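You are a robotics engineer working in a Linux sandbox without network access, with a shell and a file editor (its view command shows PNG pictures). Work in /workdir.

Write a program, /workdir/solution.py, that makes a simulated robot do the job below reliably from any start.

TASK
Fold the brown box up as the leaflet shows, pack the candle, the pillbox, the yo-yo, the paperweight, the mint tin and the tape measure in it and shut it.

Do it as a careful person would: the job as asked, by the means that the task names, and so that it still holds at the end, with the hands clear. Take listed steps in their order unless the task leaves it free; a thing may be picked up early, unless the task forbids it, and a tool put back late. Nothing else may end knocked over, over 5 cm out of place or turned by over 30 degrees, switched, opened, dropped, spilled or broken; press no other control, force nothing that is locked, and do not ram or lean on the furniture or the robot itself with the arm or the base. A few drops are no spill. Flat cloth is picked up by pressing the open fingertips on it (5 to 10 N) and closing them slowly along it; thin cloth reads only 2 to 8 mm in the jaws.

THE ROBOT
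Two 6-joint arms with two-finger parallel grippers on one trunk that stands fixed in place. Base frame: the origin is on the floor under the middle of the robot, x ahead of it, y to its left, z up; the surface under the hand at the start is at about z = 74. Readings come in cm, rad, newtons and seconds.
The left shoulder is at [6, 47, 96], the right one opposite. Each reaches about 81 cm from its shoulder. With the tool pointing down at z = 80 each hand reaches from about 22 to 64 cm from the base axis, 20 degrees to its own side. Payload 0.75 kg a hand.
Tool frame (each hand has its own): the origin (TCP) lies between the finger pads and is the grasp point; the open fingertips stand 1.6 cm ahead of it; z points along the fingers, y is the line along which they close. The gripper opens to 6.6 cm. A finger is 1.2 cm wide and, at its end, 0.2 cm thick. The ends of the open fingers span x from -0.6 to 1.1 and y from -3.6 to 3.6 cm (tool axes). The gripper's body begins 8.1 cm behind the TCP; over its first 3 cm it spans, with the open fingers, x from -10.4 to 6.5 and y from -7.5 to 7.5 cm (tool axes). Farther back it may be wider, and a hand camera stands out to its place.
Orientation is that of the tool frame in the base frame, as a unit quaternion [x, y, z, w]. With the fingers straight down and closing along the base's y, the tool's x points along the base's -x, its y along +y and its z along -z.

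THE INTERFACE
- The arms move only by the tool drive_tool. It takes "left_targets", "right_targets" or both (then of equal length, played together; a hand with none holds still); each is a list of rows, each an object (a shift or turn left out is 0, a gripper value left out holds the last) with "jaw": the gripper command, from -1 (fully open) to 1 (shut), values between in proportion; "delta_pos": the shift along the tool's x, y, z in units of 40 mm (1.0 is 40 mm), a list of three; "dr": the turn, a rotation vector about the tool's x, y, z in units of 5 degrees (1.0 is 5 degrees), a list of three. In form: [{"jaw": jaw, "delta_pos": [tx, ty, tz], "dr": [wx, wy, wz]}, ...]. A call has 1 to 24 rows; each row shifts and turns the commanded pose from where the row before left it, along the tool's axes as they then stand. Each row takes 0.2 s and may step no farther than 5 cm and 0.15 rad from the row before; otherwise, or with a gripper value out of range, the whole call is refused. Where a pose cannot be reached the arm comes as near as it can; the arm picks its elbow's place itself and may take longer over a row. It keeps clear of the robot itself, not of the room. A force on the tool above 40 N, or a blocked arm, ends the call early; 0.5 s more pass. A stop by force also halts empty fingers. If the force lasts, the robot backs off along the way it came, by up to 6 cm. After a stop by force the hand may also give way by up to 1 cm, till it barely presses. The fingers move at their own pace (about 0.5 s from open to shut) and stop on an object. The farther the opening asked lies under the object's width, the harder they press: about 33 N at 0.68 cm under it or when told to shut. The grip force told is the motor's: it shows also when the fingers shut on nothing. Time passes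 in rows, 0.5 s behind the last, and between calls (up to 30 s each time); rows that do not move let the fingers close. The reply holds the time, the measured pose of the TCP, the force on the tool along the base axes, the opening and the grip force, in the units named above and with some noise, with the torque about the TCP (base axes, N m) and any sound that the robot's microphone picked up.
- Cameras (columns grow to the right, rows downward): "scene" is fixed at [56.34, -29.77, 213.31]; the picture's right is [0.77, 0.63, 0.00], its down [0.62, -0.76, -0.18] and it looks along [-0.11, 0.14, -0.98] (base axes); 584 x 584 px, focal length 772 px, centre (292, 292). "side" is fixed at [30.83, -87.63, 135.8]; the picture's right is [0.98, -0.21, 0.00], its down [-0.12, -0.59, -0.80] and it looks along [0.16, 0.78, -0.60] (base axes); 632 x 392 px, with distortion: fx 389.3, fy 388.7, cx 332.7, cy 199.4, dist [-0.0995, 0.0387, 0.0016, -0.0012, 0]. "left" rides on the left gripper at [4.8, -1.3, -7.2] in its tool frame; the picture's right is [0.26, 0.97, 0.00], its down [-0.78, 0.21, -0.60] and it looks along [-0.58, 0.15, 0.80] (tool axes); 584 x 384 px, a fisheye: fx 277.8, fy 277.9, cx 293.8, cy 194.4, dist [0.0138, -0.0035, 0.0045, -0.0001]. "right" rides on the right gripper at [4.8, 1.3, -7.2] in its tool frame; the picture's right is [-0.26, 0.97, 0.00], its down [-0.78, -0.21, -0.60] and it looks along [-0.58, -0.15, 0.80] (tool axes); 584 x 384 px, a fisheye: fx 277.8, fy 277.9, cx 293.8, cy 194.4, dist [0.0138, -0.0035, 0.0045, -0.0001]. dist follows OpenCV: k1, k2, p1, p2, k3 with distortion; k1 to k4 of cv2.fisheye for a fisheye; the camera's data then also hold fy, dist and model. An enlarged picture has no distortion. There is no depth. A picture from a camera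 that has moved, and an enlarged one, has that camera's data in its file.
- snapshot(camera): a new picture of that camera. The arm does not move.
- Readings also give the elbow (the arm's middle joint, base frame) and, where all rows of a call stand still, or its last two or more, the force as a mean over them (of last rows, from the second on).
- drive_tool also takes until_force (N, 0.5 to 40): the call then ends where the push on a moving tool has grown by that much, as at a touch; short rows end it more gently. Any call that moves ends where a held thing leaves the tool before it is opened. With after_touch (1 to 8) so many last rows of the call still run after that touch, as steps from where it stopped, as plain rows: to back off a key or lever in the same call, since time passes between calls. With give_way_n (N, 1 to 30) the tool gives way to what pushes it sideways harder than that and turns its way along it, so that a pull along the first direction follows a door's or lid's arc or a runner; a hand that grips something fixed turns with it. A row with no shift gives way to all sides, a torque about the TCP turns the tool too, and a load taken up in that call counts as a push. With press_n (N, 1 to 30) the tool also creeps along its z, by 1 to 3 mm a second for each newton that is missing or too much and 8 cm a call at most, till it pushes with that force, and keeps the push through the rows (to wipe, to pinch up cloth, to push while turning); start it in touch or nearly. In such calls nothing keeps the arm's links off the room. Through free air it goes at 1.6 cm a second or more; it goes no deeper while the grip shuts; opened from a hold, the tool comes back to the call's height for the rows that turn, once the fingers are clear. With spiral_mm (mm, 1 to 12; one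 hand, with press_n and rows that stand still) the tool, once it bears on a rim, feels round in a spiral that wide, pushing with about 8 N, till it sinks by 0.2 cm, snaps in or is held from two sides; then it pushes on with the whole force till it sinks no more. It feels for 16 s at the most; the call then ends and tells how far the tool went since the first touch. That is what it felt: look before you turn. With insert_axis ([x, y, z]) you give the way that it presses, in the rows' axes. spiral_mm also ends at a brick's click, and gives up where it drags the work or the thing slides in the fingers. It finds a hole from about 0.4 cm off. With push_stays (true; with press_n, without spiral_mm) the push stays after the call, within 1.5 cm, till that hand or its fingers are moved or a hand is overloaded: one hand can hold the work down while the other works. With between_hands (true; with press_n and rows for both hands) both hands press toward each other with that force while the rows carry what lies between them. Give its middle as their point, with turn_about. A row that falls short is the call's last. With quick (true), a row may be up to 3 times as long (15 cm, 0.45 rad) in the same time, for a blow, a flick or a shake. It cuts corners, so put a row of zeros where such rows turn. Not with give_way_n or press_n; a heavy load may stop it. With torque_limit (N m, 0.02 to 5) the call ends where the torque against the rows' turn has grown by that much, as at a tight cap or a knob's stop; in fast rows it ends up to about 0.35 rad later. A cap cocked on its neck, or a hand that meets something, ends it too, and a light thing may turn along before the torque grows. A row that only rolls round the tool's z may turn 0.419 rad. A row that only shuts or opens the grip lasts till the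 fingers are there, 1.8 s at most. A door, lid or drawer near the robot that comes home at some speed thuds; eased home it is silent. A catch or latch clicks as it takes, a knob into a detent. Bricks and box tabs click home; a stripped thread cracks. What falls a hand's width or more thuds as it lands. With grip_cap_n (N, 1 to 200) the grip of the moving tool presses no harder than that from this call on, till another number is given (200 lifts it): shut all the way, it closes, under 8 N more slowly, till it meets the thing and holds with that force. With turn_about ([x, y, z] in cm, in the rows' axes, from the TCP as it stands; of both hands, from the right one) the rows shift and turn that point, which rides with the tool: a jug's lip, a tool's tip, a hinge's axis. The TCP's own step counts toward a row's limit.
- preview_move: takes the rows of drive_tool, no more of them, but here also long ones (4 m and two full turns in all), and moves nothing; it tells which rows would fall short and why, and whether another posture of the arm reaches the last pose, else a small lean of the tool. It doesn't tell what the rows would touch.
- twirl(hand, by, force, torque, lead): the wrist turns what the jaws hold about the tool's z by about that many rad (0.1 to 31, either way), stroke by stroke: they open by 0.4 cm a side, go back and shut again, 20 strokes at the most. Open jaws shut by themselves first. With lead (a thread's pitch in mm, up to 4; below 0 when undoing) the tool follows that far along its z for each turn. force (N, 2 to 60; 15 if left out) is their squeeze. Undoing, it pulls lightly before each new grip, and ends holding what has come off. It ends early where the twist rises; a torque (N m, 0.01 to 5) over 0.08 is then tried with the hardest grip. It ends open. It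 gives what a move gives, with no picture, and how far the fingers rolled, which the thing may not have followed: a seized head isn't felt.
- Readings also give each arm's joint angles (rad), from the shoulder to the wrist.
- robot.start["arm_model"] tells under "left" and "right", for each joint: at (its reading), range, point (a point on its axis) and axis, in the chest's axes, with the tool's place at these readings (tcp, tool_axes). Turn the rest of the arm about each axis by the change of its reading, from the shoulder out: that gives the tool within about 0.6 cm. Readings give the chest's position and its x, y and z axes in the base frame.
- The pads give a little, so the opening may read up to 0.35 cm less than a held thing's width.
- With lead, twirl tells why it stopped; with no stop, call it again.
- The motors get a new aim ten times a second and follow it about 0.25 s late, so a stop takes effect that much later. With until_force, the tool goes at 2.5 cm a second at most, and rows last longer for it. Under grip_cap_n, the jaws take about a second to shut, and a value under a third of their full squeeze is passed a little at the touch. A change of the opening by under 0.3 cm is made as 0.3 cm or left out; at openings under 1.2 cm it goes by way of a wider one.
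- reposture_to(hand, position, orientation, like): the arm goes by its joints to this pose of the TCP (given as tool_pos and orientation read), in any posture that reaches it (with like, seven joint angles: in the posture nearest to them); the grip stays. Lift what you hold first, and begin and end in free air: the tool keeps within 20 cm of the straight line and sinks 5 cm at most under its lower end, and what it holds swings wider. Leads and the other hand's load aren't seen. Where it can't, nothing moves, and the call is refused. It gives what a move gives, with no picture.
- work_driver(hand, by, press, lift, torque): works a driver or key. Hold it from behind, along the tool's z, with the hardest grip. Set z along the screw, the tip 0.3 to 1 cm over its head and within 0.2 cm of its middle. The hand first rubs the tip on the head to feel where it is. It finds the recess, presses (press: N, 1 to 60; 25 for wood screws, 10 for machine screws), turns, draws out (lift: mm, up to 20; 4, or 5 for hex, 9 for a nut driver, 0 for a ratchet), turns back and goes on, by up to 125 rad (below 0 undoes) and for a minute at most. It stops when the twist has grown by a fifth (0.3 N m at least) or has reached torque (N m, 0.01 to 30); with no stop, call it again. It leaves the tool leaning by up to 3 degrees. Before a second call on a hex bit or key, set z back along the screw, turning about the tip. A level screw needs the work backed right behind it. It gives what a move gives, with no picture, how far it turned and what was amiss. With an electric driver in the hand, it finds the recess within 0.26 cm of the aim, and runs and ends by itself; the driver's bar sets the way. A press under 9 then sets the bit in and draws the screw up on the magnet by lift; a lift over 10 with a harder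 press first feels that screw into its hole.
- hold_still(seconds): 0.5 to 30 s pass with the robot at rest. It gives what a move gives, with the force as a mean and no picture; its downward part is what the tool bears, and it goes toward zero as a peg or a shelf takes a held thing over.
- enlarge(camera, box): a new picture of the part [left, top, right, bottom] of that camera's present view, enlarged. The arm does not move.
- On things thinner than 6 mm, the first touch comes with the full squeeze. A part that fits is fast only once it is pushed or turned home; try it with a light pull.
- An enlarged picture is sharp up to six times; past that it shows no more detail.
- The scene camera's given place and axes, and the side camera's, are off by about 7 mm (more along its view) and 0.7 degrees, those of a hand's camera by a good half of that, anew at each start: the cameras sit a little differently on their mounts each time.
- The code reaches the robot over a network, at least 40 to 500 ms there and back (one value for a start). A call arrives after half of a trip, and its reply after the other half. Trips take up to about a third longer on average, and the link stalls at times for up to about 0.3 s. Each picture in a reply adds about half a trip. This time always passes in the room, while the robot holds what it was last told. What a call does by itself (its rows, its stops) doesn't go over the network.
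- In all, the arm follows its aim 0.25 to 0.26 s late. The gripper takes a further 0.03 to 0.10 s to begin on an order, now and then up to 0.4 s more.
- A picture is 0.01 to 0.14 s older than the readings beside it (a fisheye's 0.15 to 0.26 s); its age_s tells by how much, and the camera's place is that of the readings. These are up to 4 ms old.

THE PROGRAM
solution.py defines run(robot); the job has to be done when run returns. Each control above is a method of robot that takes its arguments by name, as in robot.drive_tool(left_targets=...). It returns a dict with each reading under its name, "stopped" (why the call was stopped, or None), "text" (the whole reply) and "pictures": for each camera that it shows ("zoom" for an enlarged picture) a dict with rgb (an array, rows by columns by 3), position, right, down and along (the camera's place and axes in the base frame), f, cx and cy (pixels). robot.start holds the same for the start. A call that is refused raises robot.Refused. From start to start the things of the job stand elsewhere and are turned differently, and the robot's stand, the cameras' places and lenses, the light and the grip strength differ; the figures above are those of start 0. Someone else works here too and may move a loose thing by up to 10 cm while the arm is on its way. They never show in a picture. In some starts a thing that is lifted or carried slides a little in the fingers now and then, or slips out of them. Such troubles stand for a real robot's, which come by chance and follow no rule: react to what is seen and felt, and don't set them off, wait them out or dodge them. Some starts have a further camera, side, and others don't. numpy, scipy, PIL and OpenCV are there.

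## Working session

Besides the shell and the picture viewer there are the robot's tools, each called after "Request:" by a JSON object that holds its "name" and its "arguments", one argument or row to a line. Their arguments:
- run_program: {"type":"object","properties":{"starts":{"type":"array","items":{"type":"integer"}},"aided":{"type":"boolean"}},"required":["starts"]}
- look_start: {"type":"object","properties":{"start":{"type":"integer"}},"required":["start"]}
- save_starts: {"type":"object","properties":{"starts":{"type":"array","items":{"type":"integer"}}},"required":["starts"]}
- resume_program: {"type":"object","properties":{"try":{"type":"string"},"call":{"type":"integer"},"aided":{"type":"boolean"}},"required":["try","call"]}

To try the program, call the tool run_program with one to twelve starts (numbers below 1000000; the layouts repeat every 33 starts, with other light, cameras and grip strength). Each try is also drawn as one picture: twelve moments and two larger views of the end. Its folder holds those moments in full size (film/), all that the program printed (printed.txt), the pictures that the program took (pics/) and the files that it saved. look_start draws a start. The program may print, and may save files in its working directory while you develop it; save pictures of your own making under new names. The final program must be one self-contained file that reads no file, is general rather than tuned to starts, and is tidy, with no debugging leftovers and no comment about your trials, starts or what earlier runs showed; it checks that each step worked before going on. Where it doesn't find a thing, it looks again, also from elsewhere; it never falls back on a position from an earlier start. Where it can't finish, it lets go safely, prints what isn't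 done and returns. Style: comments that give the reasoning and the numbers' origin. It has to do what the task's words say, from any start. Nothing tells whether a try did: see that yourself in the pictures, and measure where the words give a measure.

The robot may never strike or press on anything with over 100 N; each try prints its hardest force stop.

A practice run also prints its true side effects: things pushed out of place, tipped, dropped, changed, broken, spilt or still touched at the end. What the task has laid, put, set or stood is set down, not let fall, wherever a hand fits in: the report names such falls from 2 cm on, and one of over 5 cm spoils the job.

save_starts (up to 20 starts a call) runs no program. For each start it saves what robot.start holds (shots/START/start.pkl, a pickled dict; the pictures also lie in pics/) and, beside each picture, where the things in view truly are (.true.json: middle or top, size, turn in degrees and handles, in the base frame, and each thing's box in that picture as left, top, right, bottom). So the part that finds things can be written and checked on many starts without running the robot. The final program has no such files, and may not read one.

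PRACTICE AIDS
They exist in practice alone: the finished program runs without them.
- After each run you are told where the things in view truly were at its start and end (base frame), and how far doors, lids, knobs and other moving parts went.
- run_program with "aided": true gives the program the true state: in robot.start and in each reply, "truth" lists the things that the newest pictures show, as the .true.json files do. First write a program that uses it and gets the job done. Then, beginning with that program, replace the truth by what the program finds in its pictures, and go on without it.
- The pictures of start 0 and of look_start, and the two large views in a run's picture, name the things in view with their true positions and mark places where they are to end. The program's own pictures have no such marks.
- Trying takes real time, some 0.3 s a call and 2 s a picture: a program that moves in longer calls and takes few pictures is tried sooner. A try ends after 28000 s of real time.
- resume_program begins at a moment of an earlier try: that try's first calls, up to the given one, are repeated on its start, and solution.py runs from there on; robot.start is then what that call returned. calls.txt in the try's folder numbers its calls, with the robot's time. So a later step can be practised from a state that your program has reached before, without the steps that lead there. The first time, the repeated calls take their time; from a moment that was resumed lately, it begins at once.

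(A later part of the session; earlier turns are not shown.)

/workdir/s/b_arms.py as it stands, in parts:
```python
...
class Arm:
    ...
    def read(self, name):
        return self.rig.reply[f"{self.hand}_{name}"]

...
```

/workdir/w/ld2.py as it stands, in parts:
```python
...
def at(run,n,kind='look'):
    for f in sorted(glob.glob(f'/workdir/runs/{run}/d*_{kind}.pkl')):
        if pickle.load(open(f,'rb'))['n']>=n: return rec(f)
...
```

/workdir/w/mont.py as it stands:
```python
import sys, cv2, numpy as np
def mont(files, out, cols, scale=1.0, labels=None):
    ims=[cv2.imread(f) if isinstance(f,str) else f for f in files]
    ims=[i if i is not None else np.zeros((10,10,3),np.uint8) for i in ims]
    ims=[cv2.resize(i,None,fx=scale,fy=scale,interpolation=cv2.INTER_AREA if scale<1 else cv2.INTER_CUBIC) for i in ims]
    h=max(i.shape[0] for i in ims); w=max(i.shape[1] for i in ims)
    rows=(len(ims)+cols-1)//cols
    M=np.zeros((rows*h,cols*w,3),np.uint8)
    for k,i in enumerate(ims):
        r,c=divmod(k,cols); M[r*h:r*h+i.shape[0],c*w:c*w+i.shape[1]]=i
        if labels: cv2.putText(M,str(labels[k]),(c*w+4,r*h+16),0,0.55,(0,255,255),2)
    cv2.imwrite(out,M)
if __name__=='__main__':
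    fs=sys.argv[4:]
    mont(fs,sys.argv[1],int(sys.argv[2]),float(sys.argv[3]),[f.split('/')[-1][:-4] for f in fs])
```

```bash
cd /workdir; sed -n 1,240p s/e_fit.py
```

```text
# ------------------------------------------------------------------------------- fitting the box to pictures

class Lines:
    """The lines of the box that a camera should see, and how strongly its picture shows them."""

    def __init__(self, camera, box, panels=None):
        points, along = box.lines()
        wanted = np.tile((EDGE_HINGE == 0) | (box.edge_angles() > 25), 2)
        if panels is not None:
            wanted &= np.tile(np.isin(EDGE_PANEL, panels), 2)
        index = np.flatnonzero(wanted & ~camera.misses(points))
        sight = points[index] - camera.p
        index = index[box.cast(camera.p, unit(sight))[0] > np.linalg.norm(sight, axis=1) - 0.1]
        pixels = camera.project(points[index])
        tangent = unit(camera.project(points[index] + 0.02 * along[index]) - pixels + 1e-9)
        normal = tangent[:, ::-1] * (1, -1)
        # Card on one side only makes an outline, known by its colour; any other line is a change of shade.
        either_side = pixels[:, None] + normal[:, None] * vec(-2.5, -0.4, 0.4, 2.5)[:, None]
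        card = box.cast(camera.p, camera.rays(either_side))[1] >= 0
        polarity = card[:, 1].astype(int) - card[:, 2]
        keep = np.where(polarity == 0, card[:, 0] & card[:, 3], (card[:, 0] != card[:, 3]) & camera.on_table(pixels))
        self.camera, self.index, self.polarity = camera, index[keep], polarity[keep]
        self.pixels, self.tangent, self.normal = pixels[keep], tangent[keep], normal[keep]
        # An edge that is seen end-on crowds its samples on a few pixels, and each of them tells so much less.
        self.length = np.linalg.norm(np.cross(along[self.index], unit(points[self.index] - camera.p)), axis=1)

    def strength(self, radius):
        """Offsets across the lines, and at each of them the step in the picture; 1 is a clear edge."""
        offsets = np.arange(-radius - 1.5, radius + 1.6, 0.5)
        if not len(self.index):
            return offsets[3:-3], np.zeros((0, len(offsets) - 6))
        across = self.pixels[:, None] + self.normal[:, None] * offsets[:, None]
        profile = np.mean([sample(self.camera.features, across + k * self.tangent[:, None], np.nan)
                           for k in (-1.5, 0, 1.5)], 0)
        step = np.nan_to_num(profile[:, :-6] - profile[:, 6:])
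        polarity = self.polarity[:, None]
        return offsets[3:-3], np.where(polarity, polarity * step[..., 0] / 0.3, abs(step[..., 1]) / 0.25)

    def nearest(self, radius):
        """For each line the offset of the nearest clear edge, and whether there is one."""
        offsets, strength = self.strength(radius)
        best = (np.minimum(strength, 0.8) * np.exp(-0.5 * (offsets / radius) ** 2) + 0.1 * strength).argmax(1)
        peak = strength[np.arange(len(best)), best]
        weights = np.clip(strength - peak[:, None] / 2, 0, None) * (abs(offsets - offsets[best][:, None]) <= 2)
        return (weights * offsets).sum(1) / (weights.sum(1) + 1e-9), peak > 0.35

    def support(self, radius=1.5):
        """How well each line is borne out, from 0 to 1."""
        return np.clip(self.strength(radius)[1].max(1), 0, 1)

    def score(self):
        """Lines that lie on edges count for the shape, the more the closer; the others count against it."""
        offsets, strength = self.strength(3)
        close = (np.clip(strength, 0, 1) * np.exp(-0.5 * (offsets / 2.5) ** 2)).max(1) + 0.1 * np.tanh(strength[:, 6])
        # A change of shade is more easily found by chance than an outline, so it has to be clearer and counts less.
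        return (np.where(self.polarity, close - 0.4, 0.7 * (close - 0.47)) * self.length).sum()


class Fit(NamedTuple):
    box: Box
    camera: Camera
    count: int              # outline samples in view
    share: float            # of them, those that the picture bears out
    certainty: np.ndarray   # inverse covariance of the camera's shift and turn


def fit_edges(camera, box, radii, box_play=(0, 0), camera_play=(0, 0), panels=None):
    """Adjust box and camera till the model's lines lie on the picture's edges.

    Edges are sought within each of `radii` pixels in turn. A play is how far place (cm) and turn (degrees)
    may be off; 0 holds them fixed."""
    play = np.r_[[camera_play[0]] * 3, [np.radians(camera_play[1])] * 3, [box_play[0]] * 2, box_play[1]]
    free = np.flatnonzero(play)

    def state(x):
        return (camera.placed(camera.p + x[:3], spin(x[3:6]) @ camera.R),
                box.moved(box.origin + vec(*x[6:8], 0), box.yaw + x[8]))

    def across(x, lines):
        seen_by, shape = state(x)
        return (seen_by.project(shape.lines()[0][lines.index]) * lines.normal).sum(1)

    x, certainty = np.zeros(len(play)), np.eye(len(free))
    for radius in radii:
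        lines = Lines(*state(x), panels)
        offset, found = lines.nearest(radius)
        trust = found * np.where(lines.polarity, 1.0, 0.5 if radius < 5 else 0.0)
        here = across(x, lines)
        slope = np.array([across(x + 0.001 * k, lines) - here for k in np.diag(play)[free]]).T / 0.001
        step, spread = np.zeros(len(free)), max(0.5, radius / 5)
        for _ in range(4):
            # Neighbouring samples err alike, so about six of them count as one.
            weight = trust / (spread ** 2 + (slope @ step - offset) ** 2) / 6
            certainty = slope.T @ (slope * weight[:, None]) + np.eye(len(free))
            step = np.linalg.solve(certainty, slope.T @ (weight * offset) - x[free] / play[free])
        x[free] += step * play[free]
    lines = Lines(*state(x))
    borne = lines.support(1.0)[lines.polarity != 0] > 0.45
    return Fit(*state(x)[::-1], len(borne), borne.sum() / max(len(borne), 1),
               (certainty / np.outer(play[free], play[free]))[:6, :6])


def carried_by(hinge):
    """The panels that turn with this hinge."""
    family = [hinge]
    for name in HINGES:
        if PANELS[name].parent in family:
            family.append(name)
    return [NAMES.index(name) for name in family]


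def likeliest(cameras, shapes, hinge, lead=0):
    """Of several shapes that differ in what a hinge carries, the one whose lines the pictures show best.

    The last shape gets a `lead` in score, where the hands have felt it to be so."""
    # An unfolded ear lies in line with a wall's outline; unless that counts too, the ear takes the credit for it.
    panels = carried_by("floor" if hinge.endswith(" ear") else hinge)
    return max(shapes, key=lambda shape: sum(Lines(camera, shape, panels).score() for camera in cameras)
               + lead * (shape is shapes[-1]))


def shapes_of(box, hinge):
    """The shapes to choose from when a hinge may stand anywhere."""
    if hinge == "front wall":
        # The strip bends at its top crease first, and at the inner one when that is square. Unless it is
        # rolled round the ears, it springs well back from upright.
        return [box.folded({hinge: wall, "wall top": min(bend, 88), "inner wall": max(bend - 88, 0)})
                for wall in range(0, 73, 6) for bend in range(0, 133, 12)] + [box.folded(ROLLED)]
    if hinge == "back wall":
        # Both creases spring back by half unless the tuck holds them; one that is unbroken stays flat.
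        sprung = [(wall, lid) for wall in range(0, 55, 3) for lid in range(0, 49, 6) if lid < wall + 10]
        held = [(wall, lid) for wall in (84, 87, 90) for lid in range(66, 94, 6)]
        return [box.folded({hinge: wall, "lid": lid}) for wall, lid in sprung + held
                if box.angles["lid"] > 4 or not lid]
    # A crease that was bent well never lies flat again. An ear may stand outward, having been pressed on the
    # flat card while its side wall was bent over.
    least = -36 if hinge.endswith(" ear") and box.angles[hinge] < 20 else max(0.5 * box.angles[hinge] - 14, 0)
    return [box.folded({hinge: angle}) for angle in range(-36, 112, 3) if angle >= least]


def place_box(scene, box, panels=None):
    """The box's place in a scene picture, given about how it is folded and turned."""
    rough = find_box(scene, box, np.arange(-12, 13, 3))[0]
    anew = fit_edges(scene, rough, (14, 9, 6, 4, 3), box_play=(1.5, 3), panels=panels)
    # Where the arms hide much, a wrong place can match the silhouette; the old place then fits the lines better.
    unmoved = fit_edges(scene, box, (4, 3), box_play=(0.5, 1), panels=panels)
    return max(anew, unmoved, key=lambda fit: Lines(scene, fit.box, panels).score())


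def read_box(scene, slant, box, hinges):
    """The box's place and folds, starting from what they were; `hinges` may have changed a lot.

    From above, a flap that lies flat looks like one that is raised by 25 degrees; the hand camera's slanting
    view tells them apart."""
    def cameras():
        return scene, fit_edges(slant, box, (6, 4, 3), camera_play=(0.25, 0.5)).camera

    if "back wall" in hinges and box.angles["lid"] > 4:
        # A lid that was pushed over is shut or has sprung back; the two are so unlike that each is placed by
        # itself. A sprung lid stands so high that a few degrees shift it far, so only the tray tells the place.
        tray = place_box(scene, box.folded(SPRUNG), sorted(set(range(len(NAMES))) - set(carried_by("back wall")))).box
        box = likeliest([scene], shapes_of(tray, "back wall") + [place_box(scene, box.folded(SHUT)).box], "floor")
    else:
        box = place_box(scene, box).box
    # A rolled wall shows few lines of its own, yet one that has sprung open outscores it by more than this.
    lead = 20 * ("front wall" in hinges and box.has(ROLLED))
    for _ in range(2 * bool(hinges)):       # a wrong shape is misplaced, and a misplaced box is misread
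        for hinge in hinges:
            box = likeliest(cameras(), shapes_of(box, hinge), hinge, lead)
        box = fit_edges(scene, box, (9, 6, 4, 3), box_play=(1, 2)).box
    if "back wall" in hinges and box.angles["lid"] > 60:
        for _ in range(2):      # the slanting view is set anew by the first choice
            box = likeliest(cameras(), [box] + [box.folded({**TUCKED, "lid": k}) for k in range(76, 93, 4)], "floor")
    both = cameras()
    for changes in ((0, 4, -4, 8, -8, 12, -12), (0, 1.5, -1.5)):    # a crease's friction lets it rest so far apart
        for hinge in box.loose_hinges():
            box = likeliest(both, [box.folded({hinge: box.angles[hinge] + k}) for k in changes], hinge)
    return fit_edges(scene, box, (3, 2, 2), box_play=(0.5, 1))


# --------------------------------------------------------------------------------------------- calibration

class Sighting(NamedTuple):
    """A hand camera's pose as the readings give it, and as found from the blank's outline."""
    hand: str
    q: np.ndarray
    given: Pose
    found: Pose
    weight: np.ndarray


def true_camera(hand, q, given, zero, mount):
    read, true = forward(hand, q), forward(hand, q + zero)
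    return Pose(true.p + true.R @ (read.R.T @ (given.p - read.p) + mount[:3]),
                true.R @ spin(mount[3:]) @ read.R.T @ given.R)


def sighting_of(hand, q, given, fit):
    # The gears' backlash adds about 0.06 cm and 0.004 rad to what the picture leaves open.
    covariance = np.linalg.inv(fit.certainty) + np.diag([0.06 ** 2] * 3 + [0.004 ** 2] * 3)
    return Sighting(hand, q, given, Pose(fit.camera.p, fit.camera.R), np.linalg.cholesky(np.linalg.inv(covariance)).T)


def calibrate(arms, sightings, pivot):
    """Find the joints' zero errors and the cameras' mounts that explain the sightings.

    The blank's place is known from the scene camera only, so all that was found from it may be off by a shift
    and a turn on the table; the function that puts this right is returned."""
    # How far each may be off: arm joints, wrist joints, the mount's place and turn; then that shift and turn.
    play = np.r_[np.tile(np.repeat([0.015, 0.04, 0.6, 0.01], 3), 2), 2, 2, 2]
    first = {arm.hand: 12 * k for k, arm in enumerate(arms)}

    def put_right(pose, x):
        return pose.turned(turn(UP, x[26]), pivot).shifted(vec(*x[24:26], 0))

    def errors(scaled):
        x, gaps = scaled * play, [scaled]
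        for seen in sightings:
            model = true_camera(seen.hand, seen.q, seen.given, *x[first[seen.hand]:][:12].reshape(2, 6))
            found = put_right(seen.found, x)
            gaps.append(seen.weight @ np.r_[model.p - found.p, rotation_vector(model.R @ found.R.T)])
        return np.concatenate(gaps)

    guess = np.r_[np.ravel([(arm.zero, arm.mount) for arm in arms]), 0, 0, 0]
    best = least_squares(errors, guess / play, loss="soft_l1", f_scale=2, ftol=1e-3).x * play
    for arm in arms:
        arm.zero, arm.mount = best[first[arm.hand]:][:12].reshape(2, 6)
        arm.stand()
    return lambda pose: put_right(pose, best)
```

```bash
cd /workdir; cat w/load.py; cat > w/t50.py <<'E'
import sys
exec(open('/workdir/w/ld2.py').read())
exec(open('/workdir/w/mont.py').read().split("if __name__")[0])
run=sys.argv[1]; ims=[]; lab=[]
for n in map(int,sys.argv[2:]):
    d=at(run,n)
    for c in (d['cam'],d['slant']):
        raw=c['raw'] if isinstance(c,dict) else None
        ims.append(cv2.resize(np.ascontiguousarray((raw['rgb'] if raw else c.rgb)[...,::-1]),(560,420))); lab.append(d['n'])
mont(ims,'/workdir/w/o.png',2,1,lab)
E
python w/t50.py 119_start180 457 478 492 532
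```

```text
import pickle,json,glob,sys,time,os
for f in sorted(glob.glob('/workdir/s/*.py')): exec(compile(open(f).read(),f,'exec'))
sys.path.insert(0,'/workdir/w'); from mont import mont
np.set_printoptions(precision=2,suppress=True,linewidth=200)
def bodies_of(r): return np.concatenate([body_of(h,vec(*r[h+'_joint angles'])[[0,1,3,4,5,6]],r[h+'_width']) for h in('right','left')])
def start(s):
    st=pickle.load(open(f'/workdir/shots/{s}/start.pkl','rb'))
    T={t['name']:t for f in glob.glob(f'/workdir/shots/{s}/pics/*.true.json') for t in json.load(open(f))['things']}
    return st,T
def draw(cam,box,scale=1):
    im=cv2.resize(np.ascontiguousarray(cam.image[...,::-1]).astype(np.uint8),None,fx=scale,fy=scale); L=Lines(cam,box)
    for u,p,s in zip(L.pixels,L.polarity,L.support(1)):
        cv2.circle(im,tuple(int(k) for k in((u+.5)*scale-.5)*16),10,((0,255,0) if p else(255,255,0)) if s>.45 else ((0,0,255) if p else(255,0,255)),-1,shift=4)
    return im
def rec(f):
    d=pickle.load(open(f,'rb')); k=d['cam']; d['c']=Camera(k['raw'],k['bodies']).placed(k['p'],k['R']); d['b']=Box(*d['box']); k=d.get('slant'); d['s']=k and Camera(k['raw'],k['bodies']).placed(k['p'],k['R']); return d
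```

View /workdir/w/o.png

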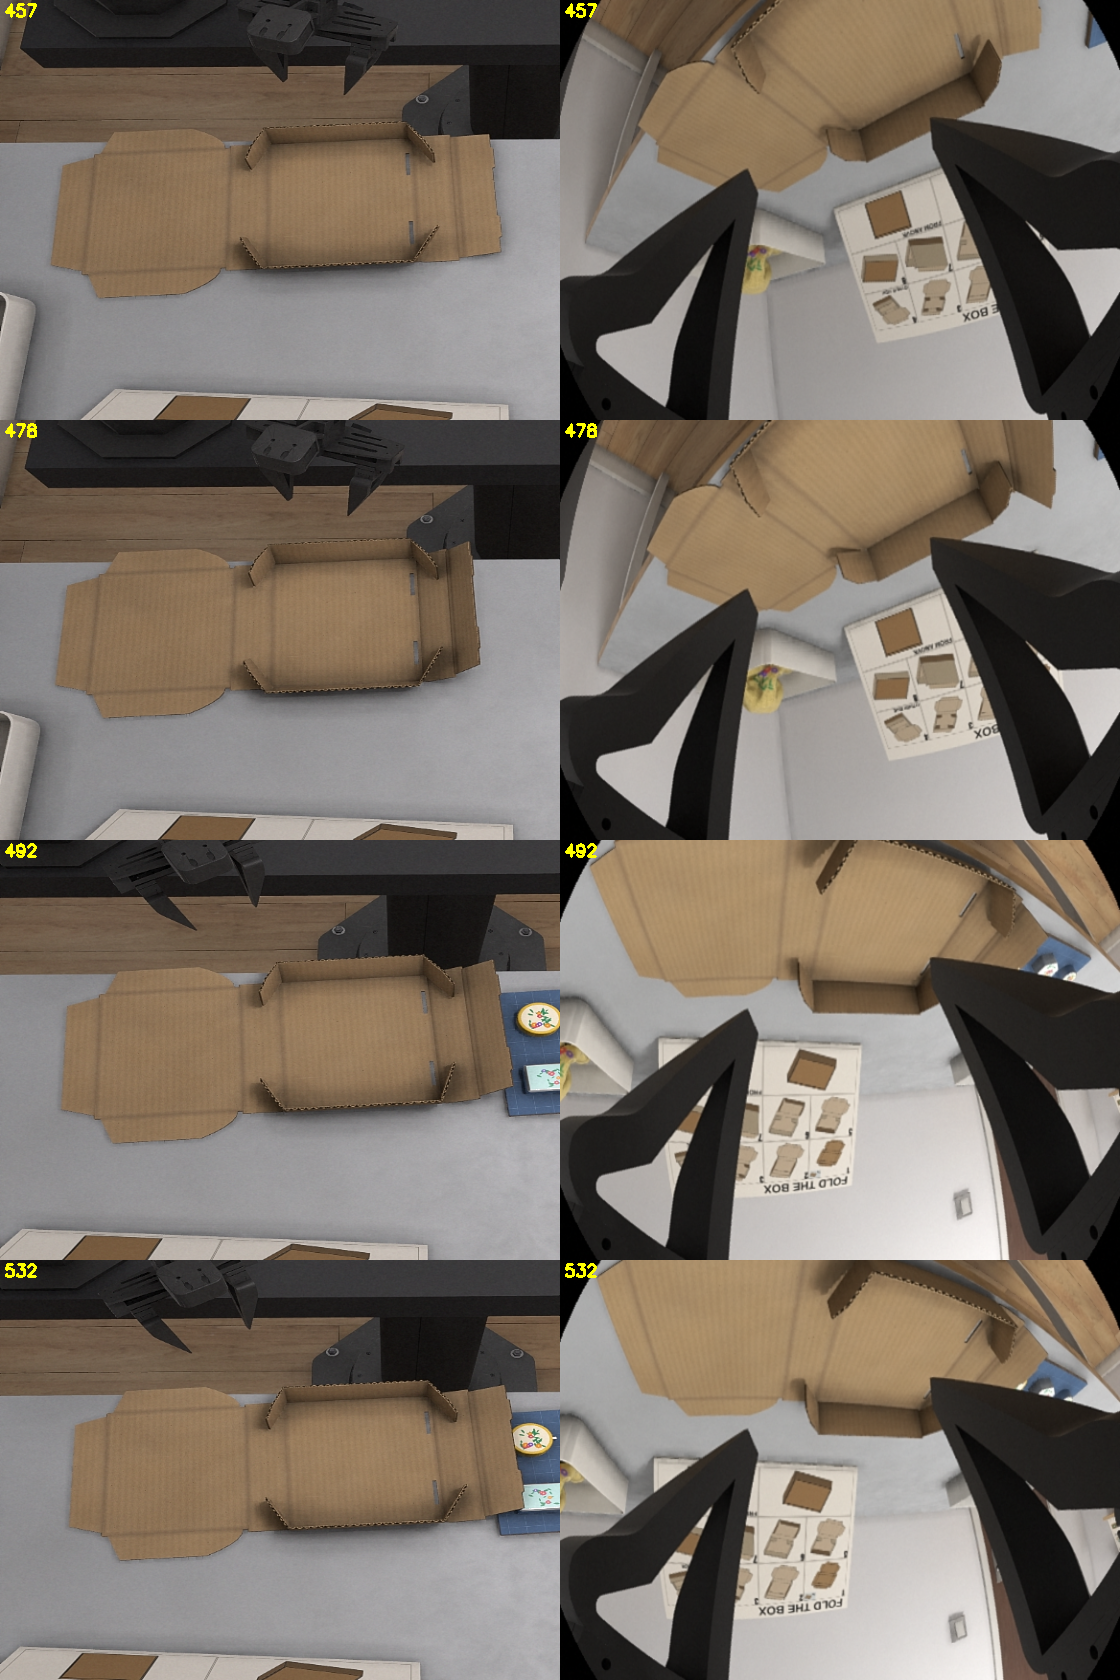

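```bash
cd /workdir; awk '$1>=1089 && $1<=1127' runs/119_start185/trace.txt | cut -c1-150; grep -n "STOP\|heard" runs/119_start185/out.txt | tail; grep -n "STEP" runs/119_start186/out.txt | tail -1; python w/t50.py 119_start185 1089 1127 1185
```

```text
1090 1812 l 20 Q [ 6.57 21.2  18.34] e [-0.18  0.08  0.08] F [-8.  6.  1.] p0 w3.0/3.0 f0.0 way [ 1  1 -1  1 -1  1] t [ 0. -0.  0.]
1091 1815 l 11 Q [ 0.    8.35 12.1 ] e [-0.21  0.18 -0.03] F [ 1. -0.  5.] p0 w3.0/3.0 f0.1 way [ 1  1  1  1 -1 -1] t [ 0. -0.  0.]
1093 1817 l 5  [0.   8.35 5.1 ] e [-0.3   0.09  0.17] F [-2.  3.  5.] p0 w3.0/3.0 f0.1 way [ 1  1  0  1 -1 -1] t [ 0. -0.  0.]
1094 1818 l 2  [0.   8.35 5.1 ] e [-0.28  0.11 -0.11] F [-5.  4.  9.] p9 w3.0/3.0 f0.4 way [ 1  1  0  1 -1 -1] t [ 0. -0.  0.]
1095 1819 l 2  [0.   8.35 5.1 ] e [-0.26  0.09 -0.1 ] F [-5.  4. 18.] p21 w3.0/3.0 f0.1 way [ 1  1  0  1 -1 -1] t [ 0. -0.  0.]
1096 1820 l 2  [0.   8.35 5.1 ] e [-0.25  0.08 -0.1 ] F [-1.  1. 20.] p25 w3.0/3.0 f0.5 way [ 1  1  0  1 -1 -1] t [ 0. -0.  0.]
1097 1821 l 2  [0.   8.35 5.1 ] e [-0.25  0.11 -0.1 ] F [-4.  4. 22.] p28 w3.0/3.0 f0.5 way [ 1  1  0  1 -1 -1] t [ 0. -0.  0.]
1098 1825 r 20 Q [ -0.   -33.29  10.67] e [-0.15 -0.05 -0.61] F [ 1. -2.  4.] p0 w1.0/1.03 f0.0 way [-1  1  1  1 -1 -1] t [0.  0.  0.1]
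1099 1827 r 5  [ -0.   -27.08   7.12] e [-0.19  0.1  -0.56] F [10. -3. -8.] p0 w1.0/1.03 f0.0 way [ 1 -1  1  1 -1  1] t [0.  0.  0.1]
1100 1831 r 20  [ 0.   -7.37 13.61] e [-0.02 -0.36 -0.39] F [-8. -5.  3.] p0 w2.6/2.59 f0.0 way [ 1  1 -1  1 -1 -1] t [0.  0.  0.1]
1101 1836 r 18  [ 0.   -6.59  5.12] e [ 0.15 -0.11 -0.1 ] F [-6. -4.  5.] p0 w6.0/6.02 f0.7 way [ 1  1 -1 -1 -1  1] t [0.  0.  0.1]
1102 1836 r 1  [ 0.   -6.59  5.12] e [ 0.08 -0.17 -0.09] F [ 8.  2. -4.] p0 w6.0/6.0 f0.4 way [ 1 -1  1  0 -1  1] t [-0.1  0.1  0.2]
1103 1837 r 1  [ 0.   -6.59  5.12] e [ 0.08 -0.17 -0.09] F [ 9.  2. -4.] p0 w6.0/6.0 f0.0 way [ 1 -1  1  0 -1  1] t [-0.2  0.3  0.3]
1104 1838 l 2  [0.   8.35 5.1 ] e [-0.25  0.09 -0.14] F [1. 1. 3.] p0 w3.0/3.0 f0.0 way [ 1  1  0  1 -1 -1] t [ 0. -0.  0.]
1105 1839 l 3  [-0.   15.35 10.1 ] e [-0.01  0.12 -0.01] F [ 8. -9. -6.] p0 w3.0/3.0 f0.1 way [-1 -1  1 -1  1 -1] t [ 0. -0.  0.]
1106 1842 l 13 Q [-4.   12.29 13.44] e [-0.1   0.09  0.15] F [-8. 14. -2.] p0 w6.0/6.0 f0.1 way [ 1  1 -1 -1  1 -1] t [ 0. -0.  0.]
1107 1844 l 3  [-4.    6.29 12.44] e [0.37 0.73 0.37] F [-13.  26.   3.] p0 w6.0/5.83 f0.0 way [ 1  1 -1 -1  1  1] t [ 0. -0.  0.]
1108 1844 l 1  [-4.    6.29 12.44] e [0.31 0.3  0.21] F [-15.  29.   4.] p0 w6.0/5.81 f0.0 way [ 1  1 -1 -1  1  1] t [-0.2 -0.6 -0.3]
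1109 1845 l 1  [-4.    6.29 12.44] e [0.27 0.23 0.1 ] F [ 7. -6. 11.] p0 w6.0/5.76 f0.1 way [ 1  0  1 -1 -1  1] t [-0.4 -0.7 -0.5]
1110 1847 l 6  [-4.    7.71  9.25] e [-0.03  0.21  0.02] F [ 7. -9.  4.] p0 w6.0/5.81 f0.0 way [-1 -1  1  0 -1 -1] t [-0.4 -0.7 -0.5]
1111 1848 l 3  [-4.    6.69  9.18] e [-0.56  0.15 -0.53] F [  7. -10.   2.] p0 w4.0/3.84 f0.0 way [-1 -1  1  1 -1 -1] t [-0.4 -0.7 -0.5]
1112 1852 l 12  [-4.    5.75  8.61] e [-0.84 -0.16 -0.7 ] F [ 4. -4. -4.] p0 w2.7/2.64 f0.0 way [-1 -1  1  1 -1 -1] t [-0.4 -0.7 -0.5]
1113 1852 l 1  [-4.    5.75  8.61] e [-0.8  -0.27 -0.01] F [-3.  3. -6.] p0 w2.7/2.69 f0.1 way [-1 -1 -1 -1  1  1] t [ 0.2 -0.5  0.1]
1114 1853 l 1  [-4.    5.75  8.61] e [0.13 0.05 0.14] F [-3.  5. -2.] p0 w2.7/2.69 f0.2 way [-1  0 -1  1  1 -1] t [ 0.7 -0.2  0.1]
1115 1856 l 12  [-4.    6.23  5.78] e [ 0.63 -0.22  0.48] F [-0.  0.  7.] p0 w2.7/2.69 f0.1 way [-1  1  1  1  1 -1] t [ 0.7 -0.2  0.1]
1116 1861 l 20  [-4.    6.8   5.75] e [0.98 0.14 0.17] F [-8. 16.  2.] p0 w3.0/2.98 f0.1 way [ 1  1 -1 -1  1  1] t [ 0.7 -0.2  0.1]
1117 1863 l 7  [-4.    8.17  5.54] e [1.19 0.13 0.18] F [ 12. -16.  -4.] p0 w5.5/5.42 f0.0 way [-1 -1  1  1 -1 -1] t [ 0.7 -0.2  0.1]
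1118 1864 l 5  [-4.    8.23  3.67] e [1.12 0.08 0.52] F [-0.  4.  9.] p0 w5.5/5.42 f0.0 way [-1  1  1  1 -1 -1] t [ 0.7 -0.2  0.1]
1120 1877 l 7  [-4.    8.24  7.3 ] e [ 1.07  0.27 -0.29] F [ 2. -1. -8.] p0 w5.5/5.42 f0.0 way [-1 -1 -1 -1  1  1] t [ 0.7 -0.2  0.1]
1121 1878 r 2  [ 0.   -9.08  8.25] e [-0.27  0.19 -0.22] F [10.  4. -6.] p0 w6.0/6.0 f0.0 way [-1 -1  1 -1  1  1] t [-0.2  0.3  0.3]
1123 1903 l 20 Q [-1.94 25.49 17.83] e [0.21 0.01 0.18] F [10. -8. -1.] p0 w6.6/6.55 f0.1 way [-1 -1  1  1 -1 -1] t [ 0.4 -0.1  0. ]
1124 1906 l 11 Q [-4.86 35.63 18.  ] e [0.16 0.   0.13] F [ 9. -4. -0.] p0 w6.6/6.55 f0.0 way [-1 -1  1  1 -1 -1] t [ 0.4 -0.1  0. ]
1125 1910 r 18 Q [ -7.   -18.75  18.  ] e [-0.27 -0.08 -0.39] F [ 9.  3. -3.] p0 w6.6/6.6 f0.1 way [-1 -1  1 -1  1 -1] t [-0.1  0.1  0.1]
26:   STOP 279 row 3 (right hand): the held thing left the tool; the comma
43:   STOP 428 row 3 (right hand): the held thing left the tool; the comma
52:   STOP 485 row 1 (left hand): the held thing left the tool; the comman
53:   STOP 488 row 2 (left hand): the held thing left the tool; the comman
54:   STOP 492 row 1 (left hand): the held thing left the tool; the comman
56:    505 heard: click, click
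68:   STOP 610 row 2 (right hand): the held thing left the tool; the comma
72:   STOP 658 row 2 (right hand): the held thing left the tool; the comma
74:   STOP 679 row 4 (right hand): the force on the tool passed its limit 
158:STEP 1169 shutting the lid
```

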